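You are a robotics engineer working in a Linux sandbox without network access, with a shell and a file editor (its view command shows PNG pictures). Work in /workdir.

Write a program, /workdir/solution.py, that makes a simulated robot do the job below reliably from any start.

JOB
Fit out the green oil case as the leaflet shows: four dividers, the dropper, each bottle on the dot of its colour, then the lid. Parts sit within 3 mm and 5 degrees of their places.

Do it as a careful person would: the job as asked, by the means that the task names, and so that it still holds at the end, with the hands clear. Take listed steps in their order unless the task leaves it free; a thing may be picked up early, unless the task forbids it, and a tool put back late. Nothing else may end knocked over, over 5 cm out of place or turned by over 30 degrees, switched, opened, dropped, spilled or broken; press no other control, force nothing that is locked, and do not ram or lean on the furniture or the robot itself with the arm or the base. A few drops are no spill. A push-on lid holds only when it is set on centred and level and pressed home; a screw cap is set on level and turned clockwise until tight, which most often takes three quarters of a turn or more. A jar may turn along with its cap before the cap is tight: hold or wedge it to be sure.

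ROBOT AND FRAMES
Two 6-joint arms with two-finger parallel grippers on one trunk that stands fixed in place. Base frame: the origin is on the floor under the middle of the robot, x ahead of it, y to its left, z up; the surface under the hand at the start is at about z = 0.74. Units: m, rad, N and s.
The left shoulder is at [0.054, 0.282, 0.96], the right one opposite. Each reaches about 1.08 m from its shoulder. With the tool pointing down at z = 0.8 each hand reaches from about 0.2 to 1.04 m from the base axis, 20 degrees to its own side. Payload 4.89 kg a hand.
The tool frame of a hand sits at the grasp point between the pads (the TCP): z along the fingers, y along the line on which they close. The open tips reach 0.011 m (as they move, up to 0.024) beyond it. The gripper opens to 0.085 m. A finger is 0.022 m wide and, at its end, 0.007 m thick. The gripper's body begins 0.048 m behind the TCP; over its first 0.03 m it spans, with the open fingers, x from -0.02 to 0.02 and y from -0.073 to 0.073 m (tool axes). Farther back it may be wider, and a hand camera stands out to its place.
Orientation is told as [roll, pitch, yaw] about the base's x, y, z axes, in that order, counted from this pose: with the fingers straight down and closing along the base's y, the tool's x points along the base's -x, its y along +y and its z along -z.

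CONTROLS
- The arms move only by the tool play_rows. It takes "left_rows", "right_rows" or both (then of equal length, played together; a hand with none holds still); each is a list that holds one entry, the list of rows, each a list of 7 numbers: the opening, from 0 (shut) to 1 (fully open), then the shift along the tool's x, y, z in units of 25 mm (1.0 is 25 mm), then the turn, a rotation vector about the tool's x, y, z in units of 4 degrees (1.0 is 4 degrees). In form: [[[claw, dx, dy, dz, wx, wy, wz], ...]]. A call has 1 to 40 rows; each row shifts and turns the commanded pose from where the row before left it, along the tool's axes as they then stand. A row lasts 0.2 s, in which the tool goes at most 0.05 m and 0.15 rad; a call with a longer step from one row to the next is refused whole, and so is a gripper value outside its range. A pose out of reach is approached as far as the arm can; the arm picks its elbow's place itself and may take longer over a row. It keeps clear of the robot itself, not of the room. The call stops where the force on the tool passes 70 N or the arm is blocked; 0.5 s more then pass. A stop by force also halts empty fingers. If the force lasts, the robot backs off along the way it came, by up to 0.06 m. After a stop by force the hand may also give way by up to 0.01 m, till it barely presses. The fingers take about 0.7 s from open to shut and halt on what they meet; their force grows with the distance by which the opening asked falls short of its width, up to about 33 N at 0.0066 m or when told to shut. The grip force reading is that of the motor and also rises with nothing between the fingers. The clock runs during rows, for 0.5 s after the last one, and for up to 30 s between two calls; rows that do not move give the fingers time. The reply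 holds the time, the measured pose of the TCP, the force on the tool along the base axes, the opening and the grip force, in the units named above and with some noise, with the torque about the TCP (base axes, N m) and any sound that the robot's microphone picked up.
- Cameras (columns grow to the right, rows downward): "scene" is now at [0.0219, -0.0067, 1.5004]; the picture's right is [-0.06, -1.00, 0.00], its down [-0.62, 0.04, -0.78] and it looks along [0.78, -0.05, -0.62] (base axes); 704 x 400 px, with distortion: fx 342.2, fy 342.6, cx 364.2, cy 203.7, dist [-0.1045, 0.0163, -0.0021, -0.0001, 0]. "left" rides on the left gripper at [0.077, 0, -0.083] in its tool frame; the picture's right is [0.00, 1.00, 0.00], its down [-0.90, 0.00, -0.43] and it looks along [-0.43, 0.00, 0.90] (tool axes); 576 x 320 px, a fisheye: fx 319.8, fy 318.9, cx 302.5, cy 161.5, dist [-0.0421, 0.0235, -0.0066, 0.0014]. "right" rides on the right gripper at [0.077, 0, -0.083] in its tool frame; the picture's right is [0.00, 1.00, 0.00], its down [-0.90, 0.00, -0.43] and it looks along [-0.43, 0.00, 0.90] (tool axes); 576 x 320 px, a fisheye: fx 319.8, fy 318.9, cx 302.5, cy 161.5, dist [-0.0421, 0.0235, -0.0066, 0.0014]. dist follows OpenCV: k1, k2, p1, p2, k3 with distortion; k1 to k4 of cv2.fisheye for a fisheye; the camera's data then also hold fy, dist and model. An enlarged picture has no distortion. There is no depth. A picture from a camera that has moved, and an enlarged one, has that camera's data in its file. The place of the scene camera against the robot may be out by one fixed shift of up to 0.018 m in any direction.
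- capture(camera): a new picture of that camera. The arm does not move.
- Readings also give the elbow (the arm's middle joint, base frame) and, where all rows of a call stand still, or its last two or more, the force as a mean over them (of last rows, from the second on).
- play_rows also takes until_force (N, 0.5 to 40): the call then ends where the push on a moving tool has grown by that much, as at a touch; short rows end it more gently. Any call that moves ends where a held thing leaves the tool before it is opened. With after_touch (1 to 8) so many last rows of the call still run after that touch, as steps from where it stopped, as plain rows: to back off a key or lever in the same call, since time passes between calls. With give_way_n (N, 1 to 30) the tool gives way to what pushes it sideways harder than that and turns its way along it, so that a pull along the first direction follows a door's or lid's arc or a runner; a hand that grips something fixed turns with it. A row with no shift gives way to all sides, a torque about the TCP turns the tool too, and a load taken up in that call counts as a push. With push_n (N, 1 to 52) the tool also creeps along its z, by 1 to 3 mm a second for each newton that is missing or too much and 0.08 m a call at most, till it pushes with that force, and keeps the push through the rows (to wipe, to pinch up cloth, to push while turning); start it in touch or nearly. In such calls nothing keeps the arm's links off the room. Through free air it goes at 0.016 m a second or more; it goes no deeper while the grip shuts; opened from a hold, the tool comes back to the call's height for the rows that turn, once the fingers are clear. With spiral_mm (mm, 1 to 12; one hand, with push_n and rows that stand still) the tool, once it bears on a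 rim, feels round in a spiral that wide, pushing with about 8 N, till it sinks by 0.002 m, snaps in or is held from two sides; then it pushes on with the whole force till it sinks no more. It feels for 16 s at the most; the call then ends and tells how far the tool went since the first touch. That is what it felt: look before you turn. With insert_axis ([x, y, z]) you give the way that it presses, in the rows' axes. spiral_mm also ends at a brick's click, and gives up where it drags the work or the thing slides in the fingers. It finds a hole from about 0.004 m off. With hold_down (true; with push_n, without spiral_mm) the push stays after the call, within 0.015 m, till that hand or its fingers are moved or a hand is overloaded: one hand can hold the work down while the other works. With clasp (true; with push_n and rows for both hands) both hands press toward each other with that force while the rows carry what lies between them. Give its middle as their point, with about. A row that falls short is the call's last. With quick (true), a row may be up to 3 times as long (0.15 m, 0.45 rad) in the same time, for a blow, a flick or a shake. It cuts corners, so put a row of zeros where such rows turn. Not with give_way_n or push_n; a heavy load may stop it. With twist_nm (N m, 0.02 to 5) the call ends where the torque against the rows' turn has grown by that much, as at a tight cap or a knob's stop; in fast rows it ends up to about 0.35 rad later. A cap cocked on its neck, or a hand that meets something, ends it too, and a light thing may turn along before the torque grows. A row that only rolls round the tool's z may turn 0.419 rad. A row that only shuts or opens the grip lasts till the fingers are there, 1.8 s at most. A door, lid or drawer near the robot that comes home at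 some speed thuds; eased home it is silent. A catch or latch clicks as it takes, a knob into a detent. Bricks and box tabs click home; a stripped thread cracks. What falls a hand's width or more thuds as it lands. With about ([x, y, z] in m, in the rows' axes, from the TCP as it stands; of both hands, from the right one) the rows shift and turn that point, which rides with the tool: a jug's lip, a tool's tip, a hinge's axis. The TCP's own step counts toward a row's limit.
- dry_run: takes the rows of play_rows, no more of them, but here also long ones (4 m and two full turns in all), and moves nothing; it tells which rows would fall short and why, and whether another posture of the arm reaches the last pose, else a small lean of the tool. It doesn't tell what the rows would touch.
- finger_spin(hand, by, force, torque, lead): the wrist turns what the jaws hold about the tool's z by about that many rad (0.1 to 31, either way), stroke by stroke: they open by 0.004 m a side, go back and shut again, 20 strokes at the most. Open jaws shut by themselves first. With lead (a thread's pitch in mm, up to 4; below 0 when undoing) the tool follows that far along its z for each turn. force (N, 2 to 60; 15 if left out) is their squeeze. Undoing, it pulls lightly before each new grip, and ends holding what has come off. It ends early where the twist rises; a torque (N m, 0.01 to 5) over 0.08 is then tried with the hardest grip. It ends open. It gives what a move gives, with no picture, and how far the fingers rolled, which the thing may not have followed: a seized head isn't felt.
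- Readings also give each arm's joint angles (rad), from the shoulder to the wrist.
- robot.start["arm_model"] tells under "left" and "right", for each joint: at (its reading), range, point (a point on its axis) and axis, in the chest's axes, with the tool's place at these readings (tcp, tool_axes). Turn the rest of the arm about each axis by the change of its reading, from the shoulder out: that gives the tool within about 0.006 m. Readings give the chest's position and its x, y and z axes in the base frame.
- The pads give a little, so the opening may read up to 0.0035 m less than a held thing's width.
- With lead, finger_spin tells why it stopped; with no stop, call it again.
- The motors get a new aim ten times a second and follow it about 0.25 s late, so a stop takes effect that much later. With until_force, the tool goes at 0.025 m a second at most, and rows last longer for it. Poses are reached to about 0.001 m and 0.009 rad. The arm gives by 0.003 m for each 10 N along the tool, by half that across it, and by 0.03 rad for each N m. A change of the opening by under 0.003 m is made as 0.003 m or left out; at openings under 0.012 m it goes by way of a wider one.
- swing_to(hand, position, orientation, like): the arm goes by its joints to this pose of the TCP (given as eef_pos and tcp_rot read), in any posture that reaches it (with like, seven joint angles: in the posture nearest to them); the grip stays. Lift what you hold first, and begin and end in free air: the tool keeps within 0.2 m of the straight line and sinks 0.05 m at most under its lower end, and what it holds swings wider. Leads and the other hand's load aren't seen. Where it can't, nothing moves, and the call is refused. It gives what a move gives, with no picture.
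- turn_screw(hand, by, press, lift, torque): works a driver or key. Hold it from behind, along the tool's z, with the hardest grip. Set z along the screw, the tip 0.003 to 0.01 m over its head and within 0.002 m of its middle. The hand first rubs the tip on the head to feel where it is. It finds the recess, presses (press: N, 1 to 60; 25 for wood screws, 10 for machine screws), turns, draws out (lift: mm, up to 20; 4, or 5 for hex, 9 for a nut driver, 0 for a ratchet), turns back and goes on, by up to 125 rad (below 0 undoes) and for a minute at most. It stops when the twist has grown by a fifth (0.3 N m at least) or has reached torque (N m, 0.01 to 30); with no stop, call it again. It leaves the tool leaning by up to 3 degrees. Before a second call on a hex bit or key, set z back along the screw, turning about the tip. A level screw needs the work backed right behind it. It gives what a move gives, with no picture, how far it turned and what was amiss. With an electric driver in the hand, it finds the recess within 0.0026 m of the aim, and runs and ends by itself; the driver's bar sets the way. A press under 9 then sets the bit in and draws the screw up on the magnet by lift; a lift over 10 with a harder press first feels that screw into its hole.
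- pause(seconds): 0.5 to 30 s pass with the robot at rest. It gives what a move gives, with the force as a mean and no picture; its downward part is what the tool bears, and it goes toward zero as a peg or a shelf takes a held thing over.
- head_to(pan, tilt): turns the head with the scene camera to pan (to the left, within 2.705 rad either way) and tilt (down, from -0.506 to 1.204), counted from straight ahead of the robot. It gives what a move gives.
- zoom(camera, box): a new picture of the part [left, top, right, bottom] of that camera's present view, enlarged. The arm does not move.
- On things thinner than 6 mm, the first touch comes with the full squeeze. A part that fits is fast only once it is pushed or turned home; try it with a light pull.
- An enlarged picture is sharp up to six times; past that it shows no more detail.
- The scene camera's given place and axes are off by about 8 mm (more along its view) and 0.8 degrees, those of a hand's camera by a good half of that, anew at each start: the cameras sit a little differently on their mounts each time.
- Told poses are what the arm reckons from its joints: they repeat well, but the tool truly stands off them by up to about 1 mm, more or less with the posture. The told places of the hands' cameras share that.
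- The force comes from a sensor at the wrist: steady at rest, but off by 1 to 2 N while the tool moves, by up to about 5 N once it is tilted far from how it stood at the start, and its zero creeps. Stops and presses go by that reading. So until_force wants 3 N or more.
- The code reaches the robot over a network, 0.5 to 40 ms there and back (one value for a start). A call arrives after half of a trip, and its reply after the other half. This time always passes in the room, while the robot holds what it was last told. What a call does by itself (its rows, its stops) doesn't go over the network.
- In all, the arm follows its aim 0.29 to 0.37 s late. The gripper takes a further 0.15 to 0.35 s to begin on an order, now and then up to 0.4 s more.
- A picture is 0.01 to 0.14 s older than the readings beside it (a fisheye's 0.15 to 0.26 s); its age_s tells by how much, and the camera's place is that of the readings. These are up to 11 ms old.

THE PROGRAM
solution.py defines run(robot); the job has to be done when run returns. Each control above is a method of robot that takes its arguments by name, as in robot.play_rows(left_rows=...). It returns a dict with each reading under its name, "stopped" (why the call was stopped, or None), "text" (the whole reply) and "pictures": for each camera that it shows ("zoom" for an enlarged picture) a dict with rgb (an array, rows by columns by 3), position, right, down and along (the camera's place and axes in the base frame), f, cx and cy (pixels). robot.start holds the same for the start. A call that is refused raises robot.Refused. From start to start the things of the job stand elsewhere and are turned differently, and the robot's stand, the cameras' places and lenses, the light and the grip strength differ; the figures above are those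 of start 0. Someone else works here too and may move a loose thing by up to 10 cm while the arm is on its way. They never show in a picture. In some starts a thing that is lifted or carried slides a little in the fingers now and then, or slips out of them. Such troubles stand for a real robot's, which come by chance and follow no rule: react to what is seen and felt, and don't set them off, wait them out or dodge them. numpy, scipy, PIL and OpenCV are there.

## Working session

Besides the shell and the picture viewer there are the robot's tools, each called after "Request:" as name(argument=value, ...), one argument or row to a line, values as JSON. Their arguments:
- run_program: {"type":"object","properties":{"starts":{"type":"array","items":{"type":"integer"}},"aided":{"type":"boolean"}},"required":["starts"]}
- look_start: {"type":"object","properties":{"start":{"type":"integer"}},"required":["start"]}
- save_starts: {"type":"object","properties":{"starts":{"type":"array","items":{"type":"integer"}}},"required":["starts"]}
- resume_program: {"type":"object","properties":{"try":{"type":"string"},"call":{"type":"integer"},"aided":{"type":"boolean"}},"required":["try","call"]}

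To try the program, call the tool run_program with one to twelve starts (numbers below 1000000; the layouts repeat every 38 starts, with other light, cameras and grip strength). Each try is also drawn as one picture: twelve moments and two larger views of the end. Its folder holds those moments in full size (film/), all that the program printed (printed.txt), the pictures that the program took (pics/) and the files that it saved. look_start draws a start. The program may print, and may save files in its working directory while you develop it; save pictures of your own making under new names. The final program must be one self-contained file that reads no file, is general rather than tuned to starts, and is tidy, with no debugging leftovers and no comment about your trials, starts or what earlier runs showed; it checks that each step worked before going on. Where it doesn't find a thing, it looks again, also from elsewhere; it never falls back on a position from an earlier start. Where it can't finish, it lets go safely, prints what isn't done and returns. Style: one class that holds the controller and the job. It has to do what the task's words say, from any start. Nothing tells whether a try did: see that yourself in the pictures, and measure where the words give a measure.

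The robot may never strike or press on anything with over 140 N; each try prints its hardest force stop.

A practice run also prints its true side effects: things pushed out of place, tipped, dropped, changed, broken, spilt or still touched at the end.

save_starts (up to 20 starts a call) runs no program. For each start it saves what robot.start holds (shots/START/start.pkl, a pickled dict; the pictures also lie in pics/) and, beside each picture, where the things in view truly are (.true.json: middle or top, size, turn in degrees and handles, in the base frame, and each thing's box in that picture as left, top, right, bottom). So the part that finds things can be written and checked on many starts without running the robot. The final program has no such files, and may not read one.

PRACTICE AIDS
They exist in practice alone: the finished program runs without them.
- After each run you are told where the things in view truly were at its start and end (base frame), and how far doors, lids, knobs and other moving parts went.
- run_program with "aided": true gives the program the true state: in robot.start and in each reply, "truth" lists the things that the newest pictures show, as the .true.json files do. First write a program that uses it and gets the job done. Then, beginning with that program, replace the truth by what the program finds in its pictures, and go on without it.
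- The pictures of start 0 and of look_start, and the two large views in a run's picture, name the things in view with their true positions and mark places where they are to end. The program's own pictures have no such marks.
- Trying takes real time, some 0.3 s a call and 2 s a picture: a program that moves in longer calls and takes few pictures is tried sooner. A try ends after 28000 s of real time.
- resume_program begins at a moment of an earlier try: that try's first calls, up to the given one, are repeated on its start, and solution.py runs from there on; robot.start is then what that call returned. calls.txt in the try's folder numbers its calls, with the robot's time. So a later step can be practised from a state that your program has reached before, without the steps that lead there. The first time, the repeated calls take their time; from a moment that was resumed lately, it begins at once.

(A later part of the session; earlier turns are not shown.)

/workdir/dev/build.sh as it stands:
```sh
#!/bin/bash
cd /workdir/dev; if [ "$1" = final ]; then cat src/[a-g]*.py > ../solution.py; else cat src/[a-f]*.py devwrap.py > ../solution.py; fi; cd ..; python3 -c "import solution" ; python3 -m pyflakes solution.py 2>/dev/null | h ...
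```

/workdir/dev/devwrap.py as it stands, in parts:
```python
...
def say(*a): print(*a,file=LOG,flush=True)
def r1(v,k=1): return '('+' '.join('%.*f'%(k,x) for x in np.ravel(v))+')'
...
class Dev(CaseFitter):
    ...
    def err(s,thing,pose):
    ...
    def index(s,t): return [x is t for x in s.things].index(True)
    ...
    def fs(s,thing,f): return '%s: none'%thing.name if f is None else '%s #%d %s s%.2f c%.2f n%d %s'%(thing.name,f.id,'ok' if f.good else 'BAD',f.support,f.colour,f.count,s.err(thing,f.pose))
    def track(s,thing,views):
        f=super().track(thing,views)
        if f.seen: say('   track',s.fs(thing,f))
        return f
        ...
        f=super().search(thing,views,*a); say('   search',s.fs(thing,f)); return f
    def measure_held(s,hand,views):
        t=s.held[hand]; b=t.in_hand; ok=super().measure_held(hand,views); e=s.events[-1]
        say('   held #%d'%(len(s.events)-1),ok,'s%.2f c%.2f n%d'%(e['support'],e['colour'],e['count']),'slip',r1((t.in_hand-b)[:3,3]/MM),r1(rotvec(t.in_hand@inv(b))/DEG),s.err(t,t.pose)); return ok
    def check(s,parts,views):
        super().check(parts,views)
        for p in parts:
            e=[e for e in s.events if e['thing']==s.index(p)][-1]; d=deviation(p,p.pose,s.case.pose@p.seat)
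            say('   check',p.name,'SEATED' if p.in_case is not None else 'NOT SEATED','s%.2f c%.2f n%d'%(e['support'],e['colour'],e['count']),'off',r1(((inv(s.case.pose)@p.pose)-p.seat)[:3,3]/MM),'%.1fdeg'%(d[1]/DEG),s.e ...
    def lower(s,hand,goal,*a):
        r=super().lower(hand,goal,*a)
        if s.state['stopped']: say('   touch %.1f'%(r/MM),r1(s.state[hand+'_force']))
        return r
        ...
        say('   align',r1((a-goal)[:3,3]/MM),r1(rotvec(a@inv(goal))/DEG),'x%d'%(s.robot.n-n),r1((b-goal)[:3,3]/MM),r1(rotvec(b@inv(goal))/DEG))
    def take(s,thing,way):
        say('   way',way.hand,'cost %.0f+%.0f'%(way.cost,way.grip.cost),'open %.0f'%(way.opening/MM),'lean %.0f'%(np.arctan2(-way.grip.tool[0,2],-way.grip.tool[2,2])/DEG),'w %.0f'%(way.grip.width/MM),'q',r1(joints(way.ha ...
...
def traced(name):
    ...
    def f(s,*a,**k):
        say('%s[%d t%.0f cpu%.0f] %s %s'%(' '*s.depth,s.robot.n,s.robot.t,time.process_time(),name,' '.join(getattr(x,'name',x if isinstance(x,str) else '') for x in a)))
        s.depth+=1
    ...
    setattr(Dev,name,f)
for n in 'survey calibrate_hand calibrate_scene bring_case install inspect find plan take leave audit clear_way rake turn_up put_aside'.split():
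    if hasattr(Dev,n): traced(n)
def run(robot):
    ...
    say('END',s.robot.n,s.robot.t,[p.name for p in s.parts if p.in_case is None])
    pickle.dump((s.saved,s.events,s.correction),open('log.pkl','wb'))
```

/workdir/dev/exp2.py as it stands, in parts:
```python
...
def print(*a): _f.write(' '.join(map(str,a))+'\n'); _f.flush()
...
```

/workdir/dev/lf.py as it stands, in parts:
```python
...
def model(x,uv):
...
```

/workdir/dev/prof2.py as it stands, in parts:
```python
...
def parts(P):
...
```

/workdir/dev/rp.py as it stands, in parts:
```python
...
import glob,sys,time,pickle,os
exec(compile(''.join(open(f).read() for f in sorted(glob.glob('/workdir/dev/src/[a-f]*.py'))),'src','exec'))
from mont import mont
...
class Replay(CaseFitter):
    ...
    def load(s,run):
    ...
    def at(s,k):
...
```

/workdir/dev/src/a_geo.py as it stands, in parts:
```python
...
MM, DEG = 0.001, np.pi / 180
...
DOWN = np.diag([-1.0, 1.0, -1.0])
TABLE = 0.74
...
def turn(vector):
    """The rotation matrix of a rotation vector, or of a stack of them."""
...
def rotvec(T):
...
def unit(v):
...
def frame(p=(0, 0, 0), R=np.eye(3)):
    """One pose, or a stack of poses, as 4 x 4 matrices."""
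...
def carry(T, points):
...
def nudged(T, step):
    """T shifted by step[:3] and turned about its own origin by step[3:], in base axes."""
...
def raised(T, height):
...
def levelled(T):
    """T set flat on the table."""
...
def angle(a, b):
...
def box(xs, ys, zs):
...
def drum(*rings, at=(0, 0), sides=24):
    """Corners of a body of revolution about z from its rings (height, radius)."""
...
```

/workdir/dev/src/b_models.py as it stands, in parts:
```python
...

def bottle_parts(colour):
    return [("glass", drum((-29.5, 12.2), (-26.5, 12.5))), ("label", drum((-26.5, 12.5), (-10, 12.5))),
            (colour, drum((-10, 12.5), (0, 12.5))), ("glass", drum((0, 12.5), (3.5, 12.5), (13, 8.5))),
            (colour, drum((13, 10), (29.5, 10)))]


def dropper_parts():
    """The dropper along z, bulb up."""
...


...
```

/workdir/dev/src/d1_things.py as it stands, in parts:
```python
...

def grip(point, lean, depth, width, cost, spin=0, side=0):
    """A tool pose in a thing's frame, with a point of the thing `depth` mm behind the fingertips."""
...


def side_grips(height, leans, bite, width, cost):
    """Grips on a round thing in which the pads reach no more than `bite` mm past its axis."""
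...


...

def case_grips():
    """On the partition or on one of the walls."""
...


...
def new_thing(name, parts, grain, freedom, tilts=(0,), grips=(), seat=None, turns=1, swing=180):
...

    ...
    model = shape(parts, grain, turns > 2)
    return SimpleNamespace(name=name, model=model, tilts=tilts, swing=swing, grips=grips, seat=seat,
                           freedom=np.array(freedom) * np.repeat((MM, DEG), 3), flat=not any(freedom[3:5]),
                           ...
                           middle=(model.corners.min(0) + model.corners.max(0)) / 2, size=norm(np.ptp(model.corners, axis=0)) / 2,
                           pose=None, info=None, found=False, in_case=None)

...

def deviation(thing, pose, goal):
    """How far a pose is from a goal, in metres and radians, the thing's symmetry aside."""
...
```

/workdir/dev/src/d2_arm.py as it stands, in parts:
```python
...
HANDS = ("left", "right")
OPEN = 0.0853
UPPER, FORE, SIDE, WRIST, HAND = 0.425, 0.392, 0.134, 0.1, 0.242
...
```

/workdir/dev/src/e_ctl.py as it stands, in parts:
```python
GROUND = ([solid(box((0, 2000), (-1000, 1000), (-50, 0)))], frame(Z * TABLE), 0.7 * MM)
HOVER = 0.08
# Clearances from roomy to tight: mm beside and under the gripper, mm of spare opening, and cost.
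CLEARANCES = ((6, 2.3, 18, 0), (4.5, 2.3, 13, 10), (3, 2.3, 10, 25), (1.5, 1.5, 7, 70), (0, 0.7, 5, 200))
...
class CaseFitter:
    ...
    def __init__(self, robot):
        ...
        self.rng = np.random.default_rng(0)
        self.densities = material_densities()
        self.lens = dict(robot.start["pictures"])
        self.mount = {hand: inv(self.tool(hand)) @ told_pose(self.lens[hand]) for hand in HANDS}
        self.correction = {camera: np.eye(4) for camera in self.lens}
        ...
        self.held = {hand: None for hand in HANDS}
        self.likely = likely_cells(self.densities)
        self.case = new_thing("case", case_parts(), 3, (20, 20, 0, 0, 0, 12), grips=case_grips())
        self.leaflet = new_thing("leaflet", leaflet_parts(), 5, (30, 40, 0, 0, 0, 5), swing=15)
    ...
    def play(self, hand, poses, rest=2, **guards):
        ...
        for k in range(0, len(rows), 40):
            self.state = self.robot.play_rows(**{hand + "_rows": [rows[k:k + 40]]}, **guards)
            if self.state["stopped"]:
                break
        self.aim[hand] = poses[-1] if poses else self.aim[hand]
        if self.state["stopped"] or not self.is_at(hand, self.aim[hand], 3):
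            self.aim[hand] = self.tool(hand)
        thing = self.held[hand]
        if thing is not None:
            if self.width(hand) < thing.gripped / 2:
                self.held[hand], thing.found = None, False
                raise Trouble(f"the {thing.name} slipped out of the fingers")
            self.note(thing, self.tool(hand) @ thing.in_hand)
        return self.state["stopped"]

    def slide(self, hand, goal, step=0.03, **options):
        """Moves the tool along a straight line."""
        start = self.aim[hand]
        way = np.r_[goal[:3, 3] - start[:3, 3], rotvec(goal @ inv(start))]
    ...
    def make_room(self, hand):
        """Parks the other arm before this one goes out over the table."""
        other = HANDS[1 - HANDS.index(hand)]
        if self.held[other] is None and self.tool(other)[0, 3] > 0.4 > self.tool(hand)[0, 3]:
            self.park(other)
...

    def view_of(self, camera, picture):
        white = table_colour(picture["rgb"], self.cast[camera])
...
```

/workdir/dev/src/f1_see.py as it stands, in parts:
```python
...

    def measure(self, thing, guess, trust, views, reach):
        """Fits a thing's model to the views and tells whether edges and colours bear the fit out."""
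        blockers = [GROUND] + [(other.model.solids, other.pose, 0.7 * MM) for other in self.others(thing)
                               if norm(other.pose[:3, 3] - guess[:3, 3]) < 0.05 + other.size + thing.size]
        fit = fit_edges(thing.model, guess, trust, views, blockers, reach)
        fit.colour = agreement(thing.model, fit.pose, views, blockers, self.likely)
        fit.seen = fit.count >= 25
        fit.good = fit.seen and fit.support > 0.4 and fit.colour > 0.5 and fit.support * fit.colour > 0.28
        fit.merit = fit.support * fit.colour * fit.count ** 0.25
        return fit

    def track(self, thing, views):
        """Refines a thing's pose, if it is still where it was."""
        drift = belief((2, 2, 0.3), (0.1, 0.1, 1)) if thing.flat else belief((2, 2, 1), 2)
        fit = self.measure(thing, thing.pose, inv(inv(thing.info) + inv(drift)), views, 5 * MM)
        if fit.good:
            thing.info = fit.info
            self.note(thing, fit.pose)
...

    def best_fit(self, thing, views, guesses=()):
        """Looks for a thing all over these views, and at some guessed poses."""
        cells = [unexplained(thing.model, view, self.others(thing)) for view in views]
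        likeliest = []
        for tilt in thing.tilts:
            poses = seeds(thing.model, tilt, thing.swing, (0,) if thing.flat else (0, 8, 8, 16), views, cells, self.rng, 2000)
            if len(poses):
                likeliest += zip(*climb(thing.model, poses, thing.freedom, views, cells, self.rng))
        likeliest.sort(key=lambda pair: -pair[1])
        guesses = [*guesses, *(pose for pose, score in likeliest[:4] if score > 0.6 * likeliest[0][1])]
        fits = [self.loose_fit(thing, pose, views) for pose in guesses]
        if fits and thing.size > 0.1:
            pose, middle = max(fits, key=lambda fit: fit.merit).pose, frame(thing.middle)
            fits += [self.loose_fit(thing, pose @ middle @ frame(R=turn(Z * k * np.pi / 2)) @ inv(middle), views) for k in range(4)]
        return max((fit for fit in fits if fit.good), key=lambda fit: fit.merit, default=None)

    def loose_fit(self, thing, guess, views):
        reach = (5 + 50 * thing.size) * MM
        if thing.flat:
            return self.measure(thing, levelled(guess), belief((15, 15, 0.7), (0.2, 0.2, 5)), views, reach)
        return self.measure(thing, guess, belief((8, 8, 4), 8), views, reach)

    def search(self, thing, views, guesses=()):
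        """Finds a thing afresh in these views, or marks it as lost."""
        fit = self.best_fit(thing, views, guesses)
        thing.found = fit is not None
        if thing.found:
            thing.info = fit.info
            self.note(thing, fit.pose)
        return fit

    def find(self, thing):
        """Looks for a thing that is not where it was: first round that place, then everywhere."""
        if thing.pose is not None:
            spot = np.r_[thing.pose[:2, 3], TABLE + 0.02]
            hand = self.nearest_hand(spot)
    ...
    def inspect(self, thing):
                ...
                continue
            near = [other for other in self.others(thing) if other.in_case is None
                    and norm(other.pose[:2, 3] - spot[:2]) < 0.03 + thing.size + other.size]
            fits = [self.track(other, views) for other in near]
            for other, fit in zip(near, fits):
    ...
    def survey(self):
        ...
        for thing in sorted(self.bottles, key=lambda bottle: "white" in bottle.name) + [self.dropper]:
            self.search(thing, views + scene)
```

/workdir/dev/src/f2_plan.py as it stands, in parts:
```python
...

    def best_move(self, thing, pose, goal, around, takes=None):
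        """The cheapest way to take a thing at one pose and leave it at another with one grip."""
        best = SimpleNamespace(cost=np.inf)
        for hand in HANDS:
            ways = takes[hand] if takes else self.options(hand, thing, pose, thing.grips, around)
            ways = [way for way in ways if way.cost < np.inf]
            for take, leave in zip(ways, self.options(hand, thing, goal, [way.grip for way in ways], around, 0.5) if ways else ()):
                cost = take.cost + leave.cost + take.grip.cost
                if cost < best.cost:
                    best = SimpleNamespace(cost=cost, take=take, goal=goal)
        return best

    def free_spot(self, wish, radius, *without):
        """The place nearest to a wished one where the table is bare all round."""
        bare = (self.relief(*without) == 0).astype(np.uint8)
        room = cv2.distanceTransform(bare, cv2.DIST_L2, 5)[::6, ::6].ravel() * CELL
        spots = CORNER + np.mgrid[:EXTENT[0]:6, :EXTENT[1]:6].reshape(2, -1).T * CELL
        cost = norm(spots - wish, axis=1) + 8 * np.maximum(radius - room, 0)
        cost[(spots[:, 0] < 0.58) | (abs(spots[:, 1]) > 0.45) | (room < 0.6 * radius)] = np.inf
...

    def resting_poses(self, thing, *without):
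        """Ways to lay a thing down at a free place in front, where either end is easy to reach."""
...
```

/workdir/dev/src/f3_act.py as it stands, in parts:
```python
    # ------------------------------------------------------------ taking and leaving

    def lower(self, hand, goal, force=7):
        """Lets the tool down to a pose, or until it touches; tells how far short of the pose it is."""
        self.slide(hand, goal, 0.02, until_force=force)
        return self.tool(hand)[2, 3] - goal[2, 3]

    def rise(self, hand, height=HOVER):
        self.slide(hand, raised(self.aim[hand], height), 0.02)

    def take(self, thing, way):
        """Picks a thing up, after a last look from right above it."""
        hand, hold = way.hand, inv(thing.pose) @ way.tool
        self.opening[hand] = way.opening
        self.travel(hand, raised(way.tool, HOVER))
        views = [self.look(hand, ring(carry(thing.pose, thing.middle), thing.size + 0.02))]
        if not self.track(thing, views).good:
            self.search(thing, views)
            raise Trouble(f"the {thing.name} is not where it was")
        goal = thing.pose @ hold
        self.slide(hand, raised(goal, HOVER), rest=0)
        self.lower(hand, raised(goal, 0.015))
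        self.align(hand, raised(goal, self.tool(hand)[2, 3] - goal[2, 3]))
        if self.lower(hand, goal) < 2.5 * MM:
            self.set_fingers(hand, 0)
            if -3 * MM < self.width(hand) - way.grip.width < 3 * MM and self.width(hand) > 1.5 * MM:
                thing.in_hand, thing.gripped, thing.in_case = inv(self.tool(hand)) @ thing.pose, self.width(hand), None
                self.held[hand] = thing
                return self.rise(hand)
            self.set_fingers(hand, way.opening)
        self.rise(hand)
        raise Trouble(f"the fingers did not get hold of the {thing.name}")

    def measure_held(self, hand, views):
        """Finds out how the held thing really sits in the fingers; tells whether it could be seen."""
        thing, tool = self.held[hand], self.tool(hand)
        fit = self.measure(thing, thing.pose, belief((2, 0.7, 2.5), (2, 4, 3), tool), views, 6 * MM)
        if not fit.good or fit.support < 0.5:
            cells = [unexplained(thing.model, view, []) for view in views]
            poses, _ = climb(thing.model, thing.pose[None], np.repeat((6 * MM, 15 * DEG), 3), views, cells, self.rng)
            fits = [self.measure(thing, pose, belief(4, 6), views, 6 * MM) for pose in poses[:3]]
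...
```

View /workdir/view/a.png

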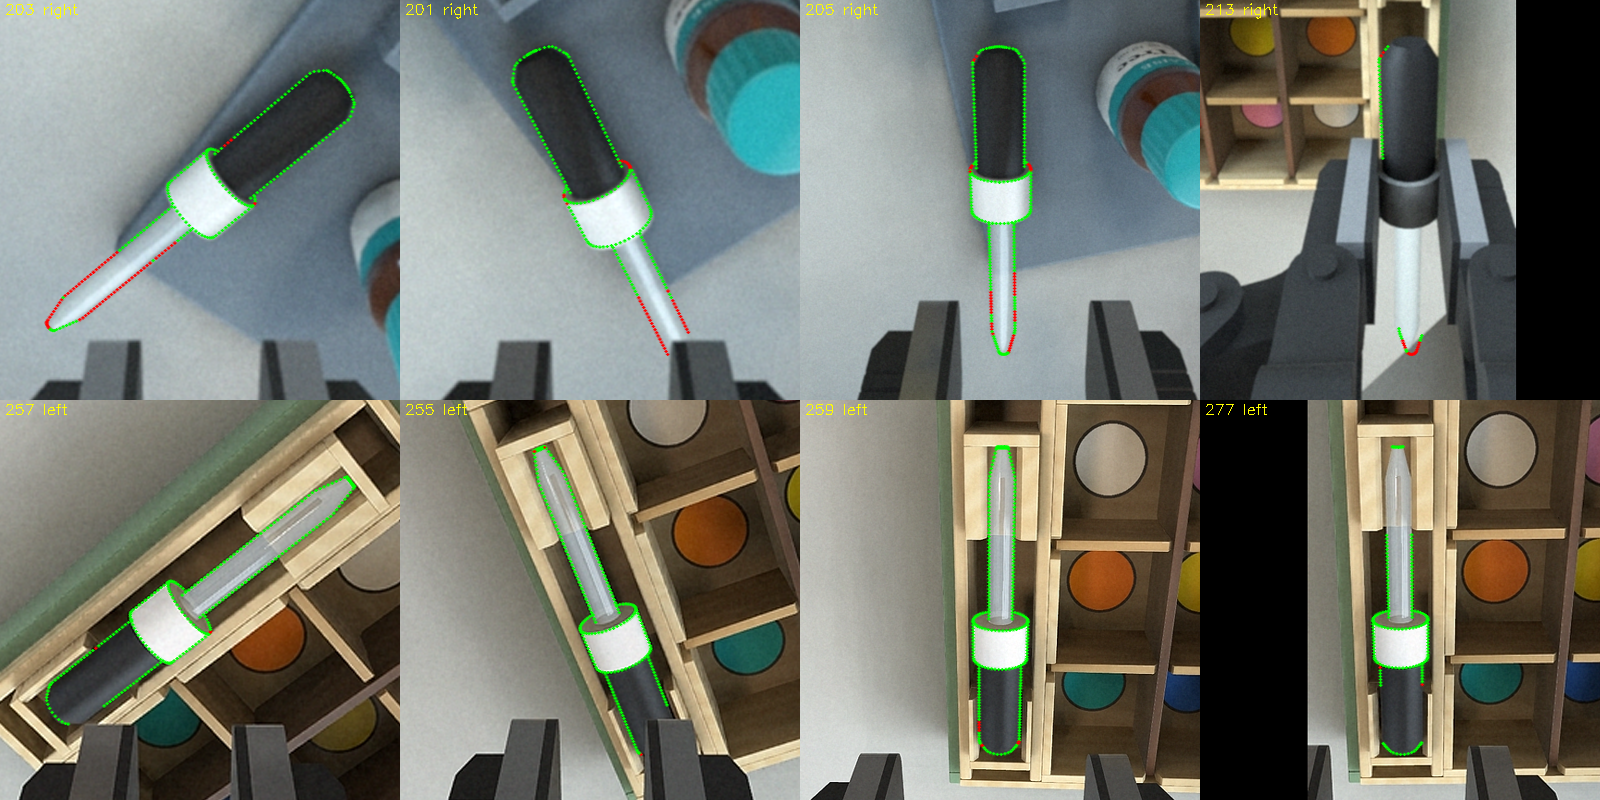

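```bash
cd /workdir/dev; cat > ed.py <<'E'
def sub(f,a,b):
    f='/workdir/dev/'+(f if f.endswith('devwrap.py') or '/' in f else 'src/'+f); s=open(f).read(); assert s.count(a)==1,(f,s.count(a),a); open(f,'w').write(s.replace(a,b))
def between(f,a,b,new):
    f='/workdir/dev/src/'+f; s=open(f).read(); i=s.index(a); j=s.index(b,i) if b else len(s); open(f,'w').write(s[:i]+new+s[j:])
E
python3 - <<'E'
from ed import *
between('b_models.py','def bottle_parts','def dropper_parts','''def bottle_parts(colour):
    return [("glass", drum((-29.5, 10.8), (-25.4, 12.7))), ("label", drum((-25.4, 12.7), (-9.3, 12.7))),
            (colour, drum((-9.3, 12.7), (-0.1, 12.7))), ("glass", drum((-0.1, 12.7), (2.5, 12.7), (5.5, 11.2), (12.5, 6.8))),
            (colour, drum((12.5, 9.8), (28.4, 9.8), (29.5, 8.7)))]


''')
between('d1_things.py','def grip(','def side_grips','''def grip(point, lean, depth, width, cost, spin=0, side=0, roll=0, grope=0):
    """A tool pose in a thing's frame, with a point of the thing `depth` mm behind the fingertips.

    The hand goes on by `grope` mm from there, unless it touches the ground first.
    """
    R = turn(X * roll * DEG) @ turn(Z * spin * DEG) @ turn(Y * lean * DEG) @ DOWN
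    back = np.array([side * MM, 0, fingertip(width * MM) - depth * MM])
    return SimpleNamespace(tool=frame(np.array(point) * MM - R @ back, R), width=width * MM, cost=cost, grope=grope * MM)


''')
sub('d1_things.py','def case_grips():','''def fallen_divider_grips(pose):
    """From straight above and near an end: the pads then hold it by its edges, or set it upright."""
    roll = np.arctan2(-pose[2, 1], pose[2, 2])
    width, height = np.array([[30, 3], [3, 30]]) @ np.abs([np.sin(roll), np.cos(roll)])
    return [grip((x, 0, 0), 0, height / 2 - gap, width, 10 * gap, spin, roll=roll / DEG, grope=gap + 2)
            for x in (43, -43) for spin in (0, 180) for gap in (2.5, 5, 8)]


def case_grips():''')
sub('d1_things.py','pose=None, info=None, found=False, in_case=None)','pose=None, info=None, found=False, in_case=None, tries=0, lost=0)')
sub('e_ctl.py','HOVER = 0.08\n','''# The inside of the case, where colours are lost in the shade.
SHADE = [solid(box((-52.8, 79.8), (-61.8, 61.8), (0, 35)))]
HOVER = 0.08
''')
sub('e_ctl.py','''            self.state = self.robot.play_rows(**{hand + "_rows": [rows[k:k + 40]]}, **guards)
''','''            try:
                self.state = self.robot.play_rows(**{hand + "_rows": [rows[k:k + 40]]}, **guards)
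            except self.robot.Refused as refusal:
                self.aim[hand] = self.tool(hand)
                raise Trouble(f"a move was refused ({refusal})") from refusal
''')
sub('e_ctl.py','''            if self.width(hand) < thing.gripped / 2:
                self.held[hand], thing.found = None, False
                raise Trouble(f"the {thing.name} slipped out of the fingers")
            self.note(thing, self.tool(hand) @ thing.in_hand)
''','''            self.note(thing, self.tool(hand) @ thing.in_hand)
            if self.width(hand) < min(thing.gripped / 2, 5 * MM):
                self.held[hand], thing.found = None, False
                thing.lost += 1
                raise Trouble(f"the {thing.name} slipped out of the fingers")
''')
sub('e_ctl.py','''        other = HANDS[1 - HANDS.index(hand)]
''','''        other = OTHER[hand]
''')
sub('d2_arm.py','OPEN = 0.0853','OTHER = {"left": "right", "right": "left"}\nOPEN = 0.0853')
between('f1_see.py','    def measure(','    def track(','''    def measure(self, thing, guess, trust, views, reach):
        """Fits a thing's model to the views and tells whether edges and colours bear the fit out."""
        blockers, filled = [GROUND], False
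        for other in self.others(thing):
            rides = thing is self.case and other.in_case is not None
            pose, filled = guess @ other.in_case if rides else other.pose, filled or rides
            if norm(pose[:3, 3] - guess[:3, 3]) < 0.05 + other.size + thing.size:
                blockers.append((other.model.solids, pose, 0.7 * MM))
        fit = fit_edges(thing.model, guess, trust, views, blockers, reach)
        if filled or (thing is not self.case and self.case.found):
            blockers.append((SHADE, fit.pose if filled else self.case.pose, 0.0))
        fit.colour = agreement(thing.model, fit.pose, views, blockers, self.likely)
        fit.good = fit.count >= 25 and fit.support > 0.4 and fit.colour > 0.5 and fit.support * fit.colour > 0.28
        fit.merit = fit.support * fit.colour * fit.count ** 0.25
        return fit

''')
between('f1_see.py','    def best_fit(','    def loose_fit(','''    def best_fit(self, thing, views, guesses=()):
        """Looks for a thing all over these views, and at some guessed poses."""
        cells = [unexplained(thing.model, view, self.others(thing)) for view in views]
        ways = [(tilt, (0,) if thing.flat else (0, 8, 8, 16), thing.freedom) for tilt in thing.tilts]
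        if thing.lost and not thing.flat:
            tumbling = np.maximum(thing.freedom, np.repeat((6 * MM, 14 * DEG), 3))
            ways += [(tilt, (0, 8, 8, 16, 39), tumbling) for tilt in ((15,) if thing is self.lid else (25, 60, 90, 130))]
        likeliest = []
        for tilt, bases, freedom in ways:
            poses = seeds(thing.model, tilt, thing.swing, bases, views, cells, self.rng, 2000)
            if len(poses):
                likeliest += zip(*climb(thing.model, poses, freedom, views, cells, self.rng))
        likeliest.sort(key=lambda pair: -pair[1])
        fits = [self.loose_fit(thing, pose, views) for pose in guesses]
        for rank, (pose, score) in enumerate(likeliest[:10]):
            if not any(fit.good for fit in fits) or (rank < 3 + len(ways) and score > 0.6 * likeliest[0][1]):
                fits.append(self.loose_fit(thing, pose, views))
        if fits and thing.size > 0.1:
            pose, middle = max(fits, key=lambda fit: fit.merit).pose, frame(thing.middle)
            fits += [self.loose_fit(thing, pose @ middle @ frame(R=turn(Z * k * np.pi / 2)) @ inv(middle), views) for k in range(4)]
        return max((fit for fit in fits if fit.good), key=lambda fit: fit.merit, default=None)

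''')
between('f1_see.py','    def loose_fit(','    def search(','''    def loose_fit(self, thing, guess, views):
        """A fit from a rough guess; it only counts if it lies in view and is not sunk into the ground."""
        reach = (5 + 50 * thing.size) * MM
        if thing.flat:
            fit = self.measure(thing, levelled(guess), belief((15, 15, 0.7), (0.2, 0.2, 5)), views, reach)
        else:
            fit = self.measure(thing, guess, belief((8, 8, 4), 8), views, reach)
            corners = carry(fit.pose, thing.model.corners)
            ground = [(GROUND[0], GROUND[1])] + [(mat.model.solids[:1], mat.pose) for mat in (self.tray, self.rack) if mat.found]
            fit.good &= not any(inside(solids, carry(inv(pose), raised_points(corners, 5 * MM))).any() for solids, pose in ground)
            fit.pose = raised(fit.pose, max(0, TABLE - corners[:, 2].min()))
        fit.good &= thing is self.leaflet or any(in_picture(view, project(view, carry(fit.pose, thing.middle))[0]) for view in views)
        return fit

'''.replace('raised_points(corners, 5 * MM)','corners + 5 * MM * Z').replace('[(GROUND[0], GROUND[1])]','[GROUND[:2]]'))
sub('f1_see.py','''        """Looks for a thing that is not where it was: first round that place, then everywhere."""
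''','''        """Looks for a thing that is not where it was: first round that place, then everywhere."""
        thing.lost += 1
''')
between('f2_plan.py','    def best_move(','    def free_spot(','''    def best_move(self, thing, pose, goal, around, takes=None):
        """The cheapest way to take a thing at one pose and leave it at another with one grip."""
        best = SimpleNamespace(cost=np.inf)
        for hand in HANDS:
            ways = takes[hand] if takes else self.options(hand, thing, pose, thing.grips, around)
            ways = [way for way in ways if way.cost < np.inf]
            for take, leave in zip(ways, self.options(hand, thing, goal, [way.grip for way in ways], around, 0.5) if ways else ()):
                cost = take.cost + leave.cost + take.grip.cost
                if cost < best.cost:
                    best = SimpleNamespace(cost=cost, take=take, goal=goal)
        return best

    def way_down(self, hand, pose, around):
        """The way to leave the held thing at a pose, with the grip that the hand has on it."""
        thing = self.held[hand]
        return self.options(hand, thing, pose, [SimpleNamespace(tool=inv(thing.in_hand), width=thing.gripped)], around, 0.5)[0]

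''')
between('f2_plan.py','    def resting_poses(',None,'''    def resting_poses(self, thing):
        """Ways to lay a thing down at a free place in front, where either end is easy to reach."""
        turns = [turn(Z * yaw) for yaw in np.arange(12) * 30 * DEG]
        if thing is self.dropper:
            turns = [R @ turn(X * 94 * DEG) for R in turns]
        elif thing.model.round:
            turns = [R @ turn(X * 90 * DEG) for R in turns] + [np.eye(3)]
        wishes = np.array([(0.64, 0.24), (0.64, -0.24)]) + self.rng.normal(0, 0.02, 2)
        return [laid(thing, self.free_spot(wish, thing.size + 0.06, thing), turns) for wish in wishes]

    def plan(self, thing, *without):
        """The next move that brings a part toward its seat: straight there, or by way of a free place."""
        around, seat = self.surroundings(thing, *without), self.case.pose @ thing.seat
        takes = {hand: self.options(hand, thing, thing.pose, thing.grips, around) for hand in HANDS}
        best = self.best_move(thing, thing.pose, seat, around, takes)
        best.goal = None
        for pose in self.resting_poses(thing) if best.cost > 200 else ():
            move = self.best_move(thing, thing.pose, pose, around, takes)
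            if move.cost + 100 < best.cost:
                move.cost += 60 + self.best_move(thing, pose, seat, around).cost
                best = min(best, move, key=lambda m: m.cost)
        for hand in HANDS if thing in self.dividers and thing.pose[2, 2] < 0.95 else ():
            for way in self.options(hand, thing, thing.pose, fallen_divider_grips(thing.pose), around, 1.3):
                best = min(best, SimpleNamespace(cost=way.cost + way.grip.cost + 50, take=way, goal=None), key=lambda m: m.cost)
        return best

    def plan_aside(self, thing):
        """The cheapest move that takes a thing to a free place."""
        around = self.surroundings(thing)
        takes = {hand: self.options(hand, thing, thing.pose, thing.grips, around) for hand in HANDS}
        return min((self.best_move(thing, thing.pose, pose, around, takes) for pose in self.resting_poses(thing)),
                   key=lambda move: move.cost)

    def obstacle(self, thing, cost):
        """A loose neighbour that should make way for a part, or None if that would not help."""
        near = [other for other in self.neighbours(thing, 0.06) if other.seat is not None]
        move = self.plan(thing, *near) if near else None
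        if move is None or not move.cost + 150 < cost:
            return None
        room = headroom([widened(relief([other]), 6 * MM) for other in near], move.take.tool[None],
                        gripper_points(round(move.take.opening / MM)))[:, 0]
        return next((near[k] for k in np.argsort(room) if room[k] < 2 * MM and self.plan_aside(near[k]).cost < min(cost, 400)), None)
'''.replace('return [laid(thing, self.free_spot(wish, thing.size + 0.06, thing), turns) for wish in wishes]','''spots = [self.free_spot(wish, thing.size + 0.06, thing) for wish in wishes]
        return [laid(thing, spot, R) for spot in spots for R in turns]'''))
sub('d1_things.py','def deviation(','''def laid(thing, spot, R):
    """The pose in which a thing, turned by R, rests with its middle over a spot."""
    return frame(spot - np.r_[R[:2] @ thing.middle, (thing.model.corners @ R[2]).min()], R)


def deviation(''')
sub('d1_things.py','''    return SimpleNamespace(name=name, model=model''','''    return Thing(name=name, model=model''')
sub('f1_see.py','''            near = [other for other in self.others(thing) if other.in_case is None
                    and norm(other.pose[:2, 3] - spot[:2]) < 0.03 + thing.size + other.size]
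''','''            near = self.neighbours(thing, 0.03)
''')
sub('f1_see.py','''    def measure(self''','''    def neighbours(self, thing, gap):
        """The things near this one that are not seated in the case."""
        return [other for other in self.others(thing) if other.in_case is None
                and norm(other.pose[:2, 3] - thing.pose[:2, 3]) < gap + thing.size + other.size]

    def measure(self''')
sub('d1_things.py','return Thing(name=name','return SimpleNamespace(name=name')
sub('d1_things.py','    return SimpleNamespace(name=name, model=model, ','    return SimpleNamespace(name=name, kind=name.split()[-1], model=model, ')
sub('f2_plan.py','thing in self.dividers and','thing.kind == "divider" and')
open('src/f3_act.py','w').write('''
    # ------------------------------------------------------------ taking and leaving

    def lower(self, hand, goal, beyond=0.0, force=7):
        """Lets the tool down to a pose and `beyond`, or until it touches; tells how far short of the pose it is."""
        self.slide(hand, raised(goal, -beyond), 0.02, until_force=force)
        return self.tool(hand)[2, 3] - goal[2, 3]

    def align_above(self, hand, goal, height):
        self.lower(hand, raised(goal, height))
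        self.align(hand, raised(goal, self.tool(hand)[2, 3] - goal[2, 3]))

    def rise(self, hand, height=HOVER):
        self.slide(hand, raised(self.aim[hand], height), 0.02)

    def hold(self, hand, thing):
        thing.in_hand, thing.gripped, thing.in_case = inv(self.tool(hand)) @ thing.pose, self.width(hand), None
        self.held[hand] = thing

    def release(self, hand, opening):
        self.held[hand].info = belief((2, 2, 1), 2)
        self.held[hand] = None
        self.set_fingers(hand, opening)

    def take(self, thing, way):
        """Picks a thing up, after a last look from right above it."""
        hand, hold = way.hand, inv(thing.pose) @ way.tool
        self.opening[hand] = way.opening
        self.travel(hand, raised(way.tool, HOVER))
        views = [self.look(hand, ring(carry(thing.pose, thing.middle), thing.size + 0.02))]
        if not self.track(thing, views).good:
            self.search(thing, views)
            raise Trouble(f"the {thing.name} is not where it was")
        goal = thing.pose @ hold
        self.slide(hand, raised(goal, HOVER), rest=0)
        self.align_above(hand, goal, 0.015)
        if self.lower(hand, goal, way.grip.grope) < 2.5 * MM:
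            self.set_fingers(hand, 0)
            width = self.width(hand)
            if width > 1.5 * MM and (way.grip.grope or abs(width - way.grip.width) < 3 * MM):
                self.hold(hand, thing)
                if way.grip.grope and width < 6 * MM:
                    thing.in_hand = righted(thing.in_hand)
                return self.rise(hand)
            self.set_fingers(hand, way.opening)
        self.rise(hand)
        raise Trouble(f"the fingers did not get hold of the {thing.name}")

    def measure_held(self, hand, views):
        """Finds out how the held thing really sits in the fingers."""
        thing, tool = self.held[hand], self.tool(hand)
        fit = self.measure(thing, thing.pose, belief((2, 0.7, 2.5), (2, 4, 3), tool), views, 6 * MM)
        if not fit.good or fit.support < 0.6:
            cells = [unexplained(thing.model, view, []) for view in views]
            poses, _ = climb(thing.model, thing.pose[None], np.repeat((6 * MM, 15 * DEG), 3), views, cells, self.rng)
            fits = [self.measure(thing, pose, belief(4, 6), views, 6 * MM) for pose in poses[:3]]
            fit = max([fit] + fits, key=lambda fit: fit.merit)
        if not fit.good:
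            raise Trouble(f"the {thing.name} cannot be made out in the fingers")
        thing.in_hand = inv(tool) @ fit.pose
        self.note(thing, fit.pose)

    def hand_over(self, giver):
        """Passes a divider that is held by its edges to the other hand, which takes it by its faces."""
        thing, taker = self.held[giver], OTHER[giver]
        slant, back = turn(X * INWARD[taker] * 45 * DEG), frame(-0.07 * Z)
        choices = []
        for yaw, first, second in product((0, -20, 20), thing.symmetry, thing.symmetry):
            pose, hold = frame((0.62, 0, 0.92), turn(Z * yaw * DEG) @ slant) @ first, second @ thing.grips[0].tool
            q = np.array([joints(giver, pose @ inv(thing.in_hand)), joints(taker, pose @ hold)])
            if reachable(q).all():
                choices.append((abs(q[:, 3:]).sum() + abs(yaw) / 20, pose, hold))
        if not choices:
            raise Trouble(f"the {thing.name} cannot be passed to the other hand")
        _, pose, hold = min(choices, key=lambda choice: choice[0])
        self.travel(giver, pose @ inv(thing.in_hand))
        self.measure_held(giver, self.look_at([thing], giver, "scene"))
        self.opening[taker] = 0.02
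        try:
            self.travel(taker, thing.pose @ hold @ back)
            self.measure_held(giver, self.look_at([thing], taker, "scene"))
            self.slide(taker, thing.pose @ hold @ back, rest=0)
            self.slide(taker, thing.pose @ hold, 0.02, until_force=7)
            self.set_fingers(taker, 0)
            if self.held[giver] is not thing or not 1.5 * MM < self.width(taker) < 5 * MM:
                raise Trouble(f"the other hand did not get hold of the {thing.name}")
            self.release(giver, 0.045)
            self.hold(taker, thing)
        finally:
            empty = giver if self.held[taker] is thing else taker
            self.set_fingers(empty, 0.045 if empty == giver else 0.02)
            self.slide(empty, self.aim[empty] @ back)
            self.park(empty)
        return taker

    def hover(self, hand, goal):
        """Brings the held thing over a pose, or its seat if that is None, by what the cameras show there."""
        thing = self.held[hand]
        for attempt in range(5):
            way = self.way_down(hand, self.case.pose @ thing.seat if goal is None else goal, self.surroundings(thing))
            if way.cost == np.inf:
                raise Trouble(f"there is no room to set the {thing.name} down in this grip")
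            above = raised(way.tool, HOVER)
            if attempt and self.is_at(hand, above, 6):
                self.slide(hand, above)
                return way
            self.travel(hand, above)
            own, scene = self.look_at([thing] + [self.case] * (goal is None), hand, "scene")
            if goal is None:
                if thing is not self.lid and self.track(self.case, [own]).good:
                    self.tie_scene(scene)
                elif not self.track(self.case, [scene]).good:
                    self.inspect(self.case)
                    continue
            self.measure_held(hand, [own, scene])
        raise Trouble(f"the {thing.name} could not be brought over its place")

    def leave(self, hand, goal, scatter):
        """Sets the held thing down at a pose, or in its seat if that is None, and draws the hand away."""
        thing = self.held[hand]
        way = self.hover(hand, goal)
        target = nudged(way.tool, self.rng.normal(0, scatter, 6) * (MM, MM, 0, 0, 0, 0.7 * DEG))
        self.align_above(hand, target, 0.045)
        short = self.lower(hand, target, 5 * MM)
        if thing is self.lid and goal is None and short < 12 * MM:
            short = self.lower(hand, target, 15 * MM, 30)
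        if short > 4 * MM:
            self.rise(hand, HOVER - short)
            raise Trouble(f"the {thing.name} stopped {short / MM:.0f} mm short of its place")
        self.note(thing, way.tool @ thing.in_hand)
        self.release(hand, way.opening)
        self.rise(hand)

    def put_down(self, hand):
        """Gets rid of what the hand holds at a free place: in a resting pose if the grip allows, else as it hangs."""
        thing = self.held[hand]
        around, poses = self.surroundings(thing), self.resting_poses(thing)
        way = min((self.way_down(hand, pose, around) for pose in poses), key=lambda way: way.cost)
        if way.cost == np.inf:
            spot = self.free_spot((0.64, -0.24 * INWARD[hand]), thing.size + 0.06, thing)
            tool = frame(R=turn(X * INWARD[hand] * 30 * DEG * (thing.kind == "divider")) @ DOWN)
            way.tool = laid(thing, spot, (tool @ thing.in_hand)[:3, :3]) @ inv(thing.in_hand)
            way.opening, thing.lost = thing.gripped + 0.02, thing.lost + 1
        self.travel(hand, raised(way.tool, HOVER))
        self.lower(hand, way.tool, 0.015)
        self.release(hand, way.opening)
        self.rise(hand)

    def shift(self, thing, move):
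        """Carries out a planned move; tells which hand ended it. A grip that fails is less liked from then on."""
        hand = move.take.hand
        move.take.grip.cost += 30
        self.take(thing, move.take)
        if thing.kind == "divider" and thing.gripped > 6 * MM:
            hand = self.hand_over(hand)
        for attempt in range(3):
            try:
                self.leave(hand, move.goal, 0.5 * attempt)
                move.take.grip.cost -= 30
                return hand
            except Trouble:
                if self.held[hand] is None or attempt == 2:
                    raise

    # ------------------------------------------------------------ the job

    def check(self, part, views):
        """Tells, and notes, whether the views show a part in its seat."""
        seat = self.case.pose @ part.seat
        fit = self.measure(part, seat, belief(3, 2) if part is self.lid else belief((2, 2, 0.3), 0.7), views, 5 * MM)
        shift, tilt = deviation(part, fit.pose, seat)
        seated = fit.good and shift < (2.2 if part.tries < 4 else 2.8) * MM and tilt < 3 * DEG
        part.in_case = inv(self.case.pose) @ fit.pose if seated else None
        if fit.good:
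            part.pose, part.info = fit.pose, fit.info
        return seated

    def audit(self, parts, hand):
        """Looks at the case from two sides and checks that these parts are in their seats."""
        for _ in range(2):
            views = self.views_of(hand, carry(self.case.pose, self.case.middle) + 0.02 * Z, 0.11, (-35, 35))
            if self.track(self.case, views).good or parts[0] is self.lid:
                return all([self.check(part, views) for part in parts])
            self.inspect(self.case)
        raise Trouble("the case could not be measured")

    def bring_case(self):
        """Lifts the case to the front of the table if both hands cannot work in it where it stands."""
        case = self.case
        if not case.found:
            self.find(case)
        if max(norm((carry(case.pose, case.middle) - SHOULDER[hand])[:2]) for hand in HANDS) < 0.79:
            return True
        self.inspect(case)
        goal = laid(case, self.free_spot((0.63, 0), 0.14, case), levelled(case.pose)[:3, :3])
        move = self.best_move(case, case.pose, goal, self.surroundings(case))
        if move.cost == np.inf:
            raise Trouble("the case cannot be taken up")
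        self.shift(case, move)
        self.inspect(case)
        return True

    def install(self, part):
        """Makes one move that brings a part nearer to its seat."""
        self.inspect(part)
        move = self.plan(part)
        obstacle = self.obstacle(part, move.cost) if move.cost > 350 else None
        if obstacle is not None:
            self.inspect(obstacle)
            part, move = obstacle, self.plan_aside(obstacle)
        if move.cost == np.inf:
            raise Trouble(f"there is no way to take the {part.name}")
        hand = self.shift(part, move)
        if move.goal is None:
            views = [] if part is self.lid else self.look_at([self.case], hand, "scene")
            if not (views and self.track(self.case, views).good and self.check(part, views)):
                self.audit([part], hand)

    def next_part(self):
        """The part whose turn it is; within a step, a stubborn one lets the others go first."""
        for step in self.steps:
            waiting = [part for part in step if part.in_case is None]
            if waiting:
                return min(waiting, key=lambda part: part.tries // 4)
        return None

    def attempt(self, action, *arguments):
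        """Runs an action, with empty hands before and after; tells what it returned, or None after a trouble."""
        try:
            self.empty_hands()
            return action(*arguments)
        except Trouble as trouble:
            self.trouble = trouble
            return None

    def empty_hands(self):
        for hand in HANDS:
            if self.held[hand] is not None:
                self.put_down(hand)

    def close_case(self):
        """Puts the lid on, once all that goes under it is seen to be in place."""
        if self.lid.tries > 1 and self.lid.found and norm(self.lid.pose[:2, 3] - self.case.pose[:2, 3]) < 0.1:
            self.install(self.lid)
        elif self.audit([self.dropper] + self.bottles, "left"):
            self.tie_scene(*self.look_at([self.case], "scene"))
            self.install(self.lid)

    def fit_out(self):
        if not any(self.attempt(self.survey) for _ in range(3)):
            return
        for thing in self.parts:
            if not thing.found:
                self.attempt(self.find, thing)
        any(self.attempt(self.bring_case) for _ in range(5))
        while (part := self.next_part()) is not None and part.tries < 14:
            part.tries += 1
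            if part is self.lid:
                self.attempt(self.close_case)
            else:
                self.attempt(self.install, part)

    def work(self):
        """Does the job, clears the hands, and prints what is left undone."""
        try:
            self.fit_out()
        finally:
            for hand in HANDS * 2:
                if self.held[hand] is not None or self.tool(hand)[0, 3] > 0.4:
                    self.attempt(self.park, hand)
            undone = [part.name for part in self.parts if part.in_case is None]
            print(f"Not in place: {', '.join(undone)}. Last trouble: {self.trouble}." if undone else "The case is fitted out and closed.")
''')
sub('e_ctl.py','''        self.likely = likely_cells(self.densities)
''','''        self.trouble = None
''')
sub('e_ctl.py','''        self.densities = material_densities()
''','''        self.densities = material_densities()
        self.likely = likely_cells(self.densities)
''')
sub('e_ctl.py','''    def view_of(self''','''    def look_at(self, things, *cameras):
        points = np.vstack([carry(thing.pose, thing.model.corners) for thing in things])
        return [self.look(camera, points) for camera in cameras]

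    def view_of(self''')
sub('d1_things.py','def laid(','''def righted(in_hand):
    """A divider's pose in the fingers once the pads have turned it parallel to them."""
    face = in_hand[:3, 1] * np.sign(in_hand[1, 1])
    return frame(in_hand[:3, 3] * (1, 0, 1), turn(unit(np.cross(face, Y)) * angle(face, Y)) @ in_hand[:3, :3])


def laid(''')
sub('f1_see.py','''            self.search(thing, views + scene)
''','''            self.search(thing, views + scene)
        return True
''')
# dev wrapper
s=open('devwrap.py').read()
i=s.index('    def measure_held'); j=s.index('    def lower')
s=s[:i]+'''    def measure_held(s,hand,views):
        t=s.held[hand]; b=t.in_hand; n=len(s.events)
        try: super().measure_held(hand,views)
        finally:
            k=max(range(n,len(s.events)),key=lambda k:s.events[k]['support']*s.events[k]['colour']); e=s.events[k]
            say('   held #%d'%k,'s%.2f c%.2f n%d'%(e['support'],e['colour'],e['count']),'slip',r1((t.in_hand-b)[:3,3]/MM),r1(rotvec(t.in_hand@inv(b))/DEG),s.err(t,t.pose))
    def check(s,p,views):
        ok=super().check(p,views); e=s.events[-1]; d=deviation(p,e['pose'],s.case.pose@p.seat)
        say('   check #%d'%(len(s.events)-1),p.name,'SEATED' if ok else 'NOT SEATED','s%.2f c%.2f n%d'%(e['support'],e['colour'],e['count']),'off',r1(((inv(s.case.pose)@e['pose'])-p.seat)[:3,3]/MM),'%.1fdeg'%(d[1]/DEG),s.err(p,e['pose']))
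        return ok
'''+s[j:]
s=s.replace("if f.seen: say","if f.count>=25: say").replace("audit clear_way rake turn_up put_aside","audit obstacle drag hand_over put_down").replace("getattr(x,'name',x if isinstance(x,str) else '')","getattr(x,'name',x if isinstance(x,str) else '')")
s=s.replace("r=super().lower(hand,goal,*a)","r=super().lower(hand,goal,*a)")
s=s.replace("    def take(s,thing,way):","    def shift(s,thing,move):\n        say('   move cost %.0f'%move.cost,'seat' if move.goal is None else 'to'+r1(move.goal[:3,3],3)+' tilt %.0f'%(angle(move.goal[:3,2],Z)/DEG)); return super().shift(thing,move)\n    def take(s,thing,way):")
open('devwrap.py','w').write(s)
E
./build.sh; python3 sv.py -v 014_start0; python3 - <<'E'
from rp import *
s=Replay().load('014_start0'); s.correction=pickle.load(open('c014.pkl','rb'))
for k in (199,203,212,220,226):
    e,t,vs=s.at(k); t.lost=1; t0=time.time(); f=s.best_fit(t,vs); print(k,s.fs(t,f),'%.1fs'%(time.time()-t0))
    if f:
        t.pose=f.pose; t.found=True; m=s.plan(t); print(m.cost, m.cost<1e9 and (m.take.hand,m.take.opening,m.take.grip.width,m.take.grip.grope))
E
```

```text
1700 solution.py
014_start0 36s 
  leaflet ok s0.71 c0.94 n398 at(1.033 0.007 0.739)
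  case ok s0.83 c0.88 n769 err(1.2 0.5 0.3) tilt 0.2/0
  left err(-1.3 1.0 -0.0) tilt 0.0/0
  right err(-0.5 -0.1 -0.0) tilt 0.0/0
  leaflet ok s0.63 c0.96 n643 at(1.032 0.006 0.737)
  lid ok s0.75 c0.96 n747 err(-1.2 0.9 -2.0) tilt 0.6/0
  tray ok s0.59 c0.88 n1468 at(0.869 -0.284 0.739)
  pale divider ok s0.66 c0.92 n1256 err(-1.5 1.0 -0.6) tilt 0.3/0
  pale divider ok s0.73 c0.67 n1217 err(-1.6 0.6 -0.6) tilt 0.2/0
  dark divider ok s0.77 c0.86 n1288 err(-1.6 1.0 -0.5) tilt 0.2/0
  dark divider ok s0.77 c0.75 n1182 err(-1.7 0.6 -0.4) tilt 0.3/0
  rack ok s0.61 c0.85 n939 at(0.860 0.254 0.740)
  teal bottle ok s0.61 c0.77 n861 err(-1.2 0.5 1.1) tilt 0.8/0
  blue bottle ok s0.73 c0.84 n932 err(-0.8 0.1 -0.1) tilt 0.2/0
  purple bottle ok s0.75 c0.84 n1383 err(-0.6 -0.8 -0.2) tilt 89.7/90
  orange bottle ok s0.65 c0.84 n1319 err(-0.4 0.3 -0.6) tilt 0.5/0
  yellow bottle ok s0.67 c0.85 n1057 err(-0.8 0.8 0.7) tilt 0.4/0
  green bottle ok s0.65 c0.79 n630 err(-1.3 0.3 -0.4) tilt 0.6/0
  pink bottle ok s0.56 c0.86 n823 err(-1.4 -0.8 1.3) tilt 88.7/90
  red bottle ok s0.67 c0.88 n629 err(-1.6 0.5 -0.3) tilt 1.3/0
  white bottle ok s0.53 c0.87 n907 err(-0.6 -0.1 0.4) tilt 0.4/0
  dropper ok s0.57 c0.92 n448 err(-0.6 -0.2 -1.9) tilt 1.3/9
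199 pale divider ok s0.81 c0.99 n496 err(-1.1 0.8 -0.5) tilt 51.9/53 1.2s
161.31723061933508 ('left', np.float64(0.038460079588673216), np.float64(0.025460079588673214), 0.01)
203 pale divider ok s0.84 c0.99 n475 err(-1.0 0.8 -1.0) tilt 52.4/53 1.3s
162.64189314368616 ('left', np.float64(0.03860931486499117), np.float64(0.025609314864991163), 0.01)
212 pale divider ok s0.87 c0.98 n212 err(-1.2 0.4 -1.6) tilt 52.4/53 0.6s
207.72537746063676 ('left', np.float64(0.03471057549834257), np.float64(0.025610575498342565), 0.01)
220 pale divider ok s0.82 c0.99 n462 err(-1.2 1.0 -0.4) tilt 52.1/53 1.2s
161.30542538778707 ('left', np.float64(0.03852034013105615), np.float64(0.02552034013105615), 0.01)
226 pale divider ok s0.85 c0.99 n477 err(-1.1 0.8 -0.5) tilt 52.3/53 1.3s
161.31466657674997 ('left', np.float64(0.03857199447253763), np.float64(0.02557199447253763), 0.01)
```

```bash
cd /workdir/dev; python3 - <<'E'
from ed import *
between('f3_act.py','        if self.lid.tries > 1 and','    def fit_out','''        if not self.lid.found:
            self.find(self.lid)
        if norm(self.lid.pose[:2, 3] - self.case.pose[:2, 3]) > 0.15:
            if not self.audit([self.dropper] + self.bottles, "left"):
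                return
            self.tie_scene(*self.look_at([self.case], "scene"))
        self.install(self.lid)

''')
sub('devwrap.py',"    pickle.dump(","""    T=s.robot.truth; c=[t for t in T if t['name']=='case']
    if c:
        C=frame(np.array(c[0]['centre']),turn(Z*c[0]['yaw']*DEG))@frame((-0.012,0,-0.024)); out=[]
        for p in s.parts:
            want=carry(p.seat,(0,0,0.0325*(p is s.lid))); d=min([carry(inv(C),t['centre'])-want for t in T if t['name']==p.name],key=norm,default=np.ones(3))/MM
            out.append('%s%.1f'%(p.name[:2],norm(d))+(r1(d) if norm(d)>2 else ''))
        say('TRUE',' '.join(out))
    pickle.dump(""")
E
cat > lg.sh <<'E'
#!/bin/bash
# brief view of run logs: only troubles and oddities
for r in "$@"; do for d in /workdir/runs/*$r; do echo "== $(basename $d)"; grep -nE 'TROUBLE|NOT SEATED|STOP|SOUND|Error|^END|^TRUE|obstacle|hand_over|put_down|drag| find |move cost.* to\(.*tilt 9|!!' $d/log.txt | grep -vE 'search.*!!|track.*!!' | cut -c1-${W:-170} | head -${N:-30}; done; done
E
chmod +x lg.sh; ./build.sh
```

```text
1709 solution.py
```

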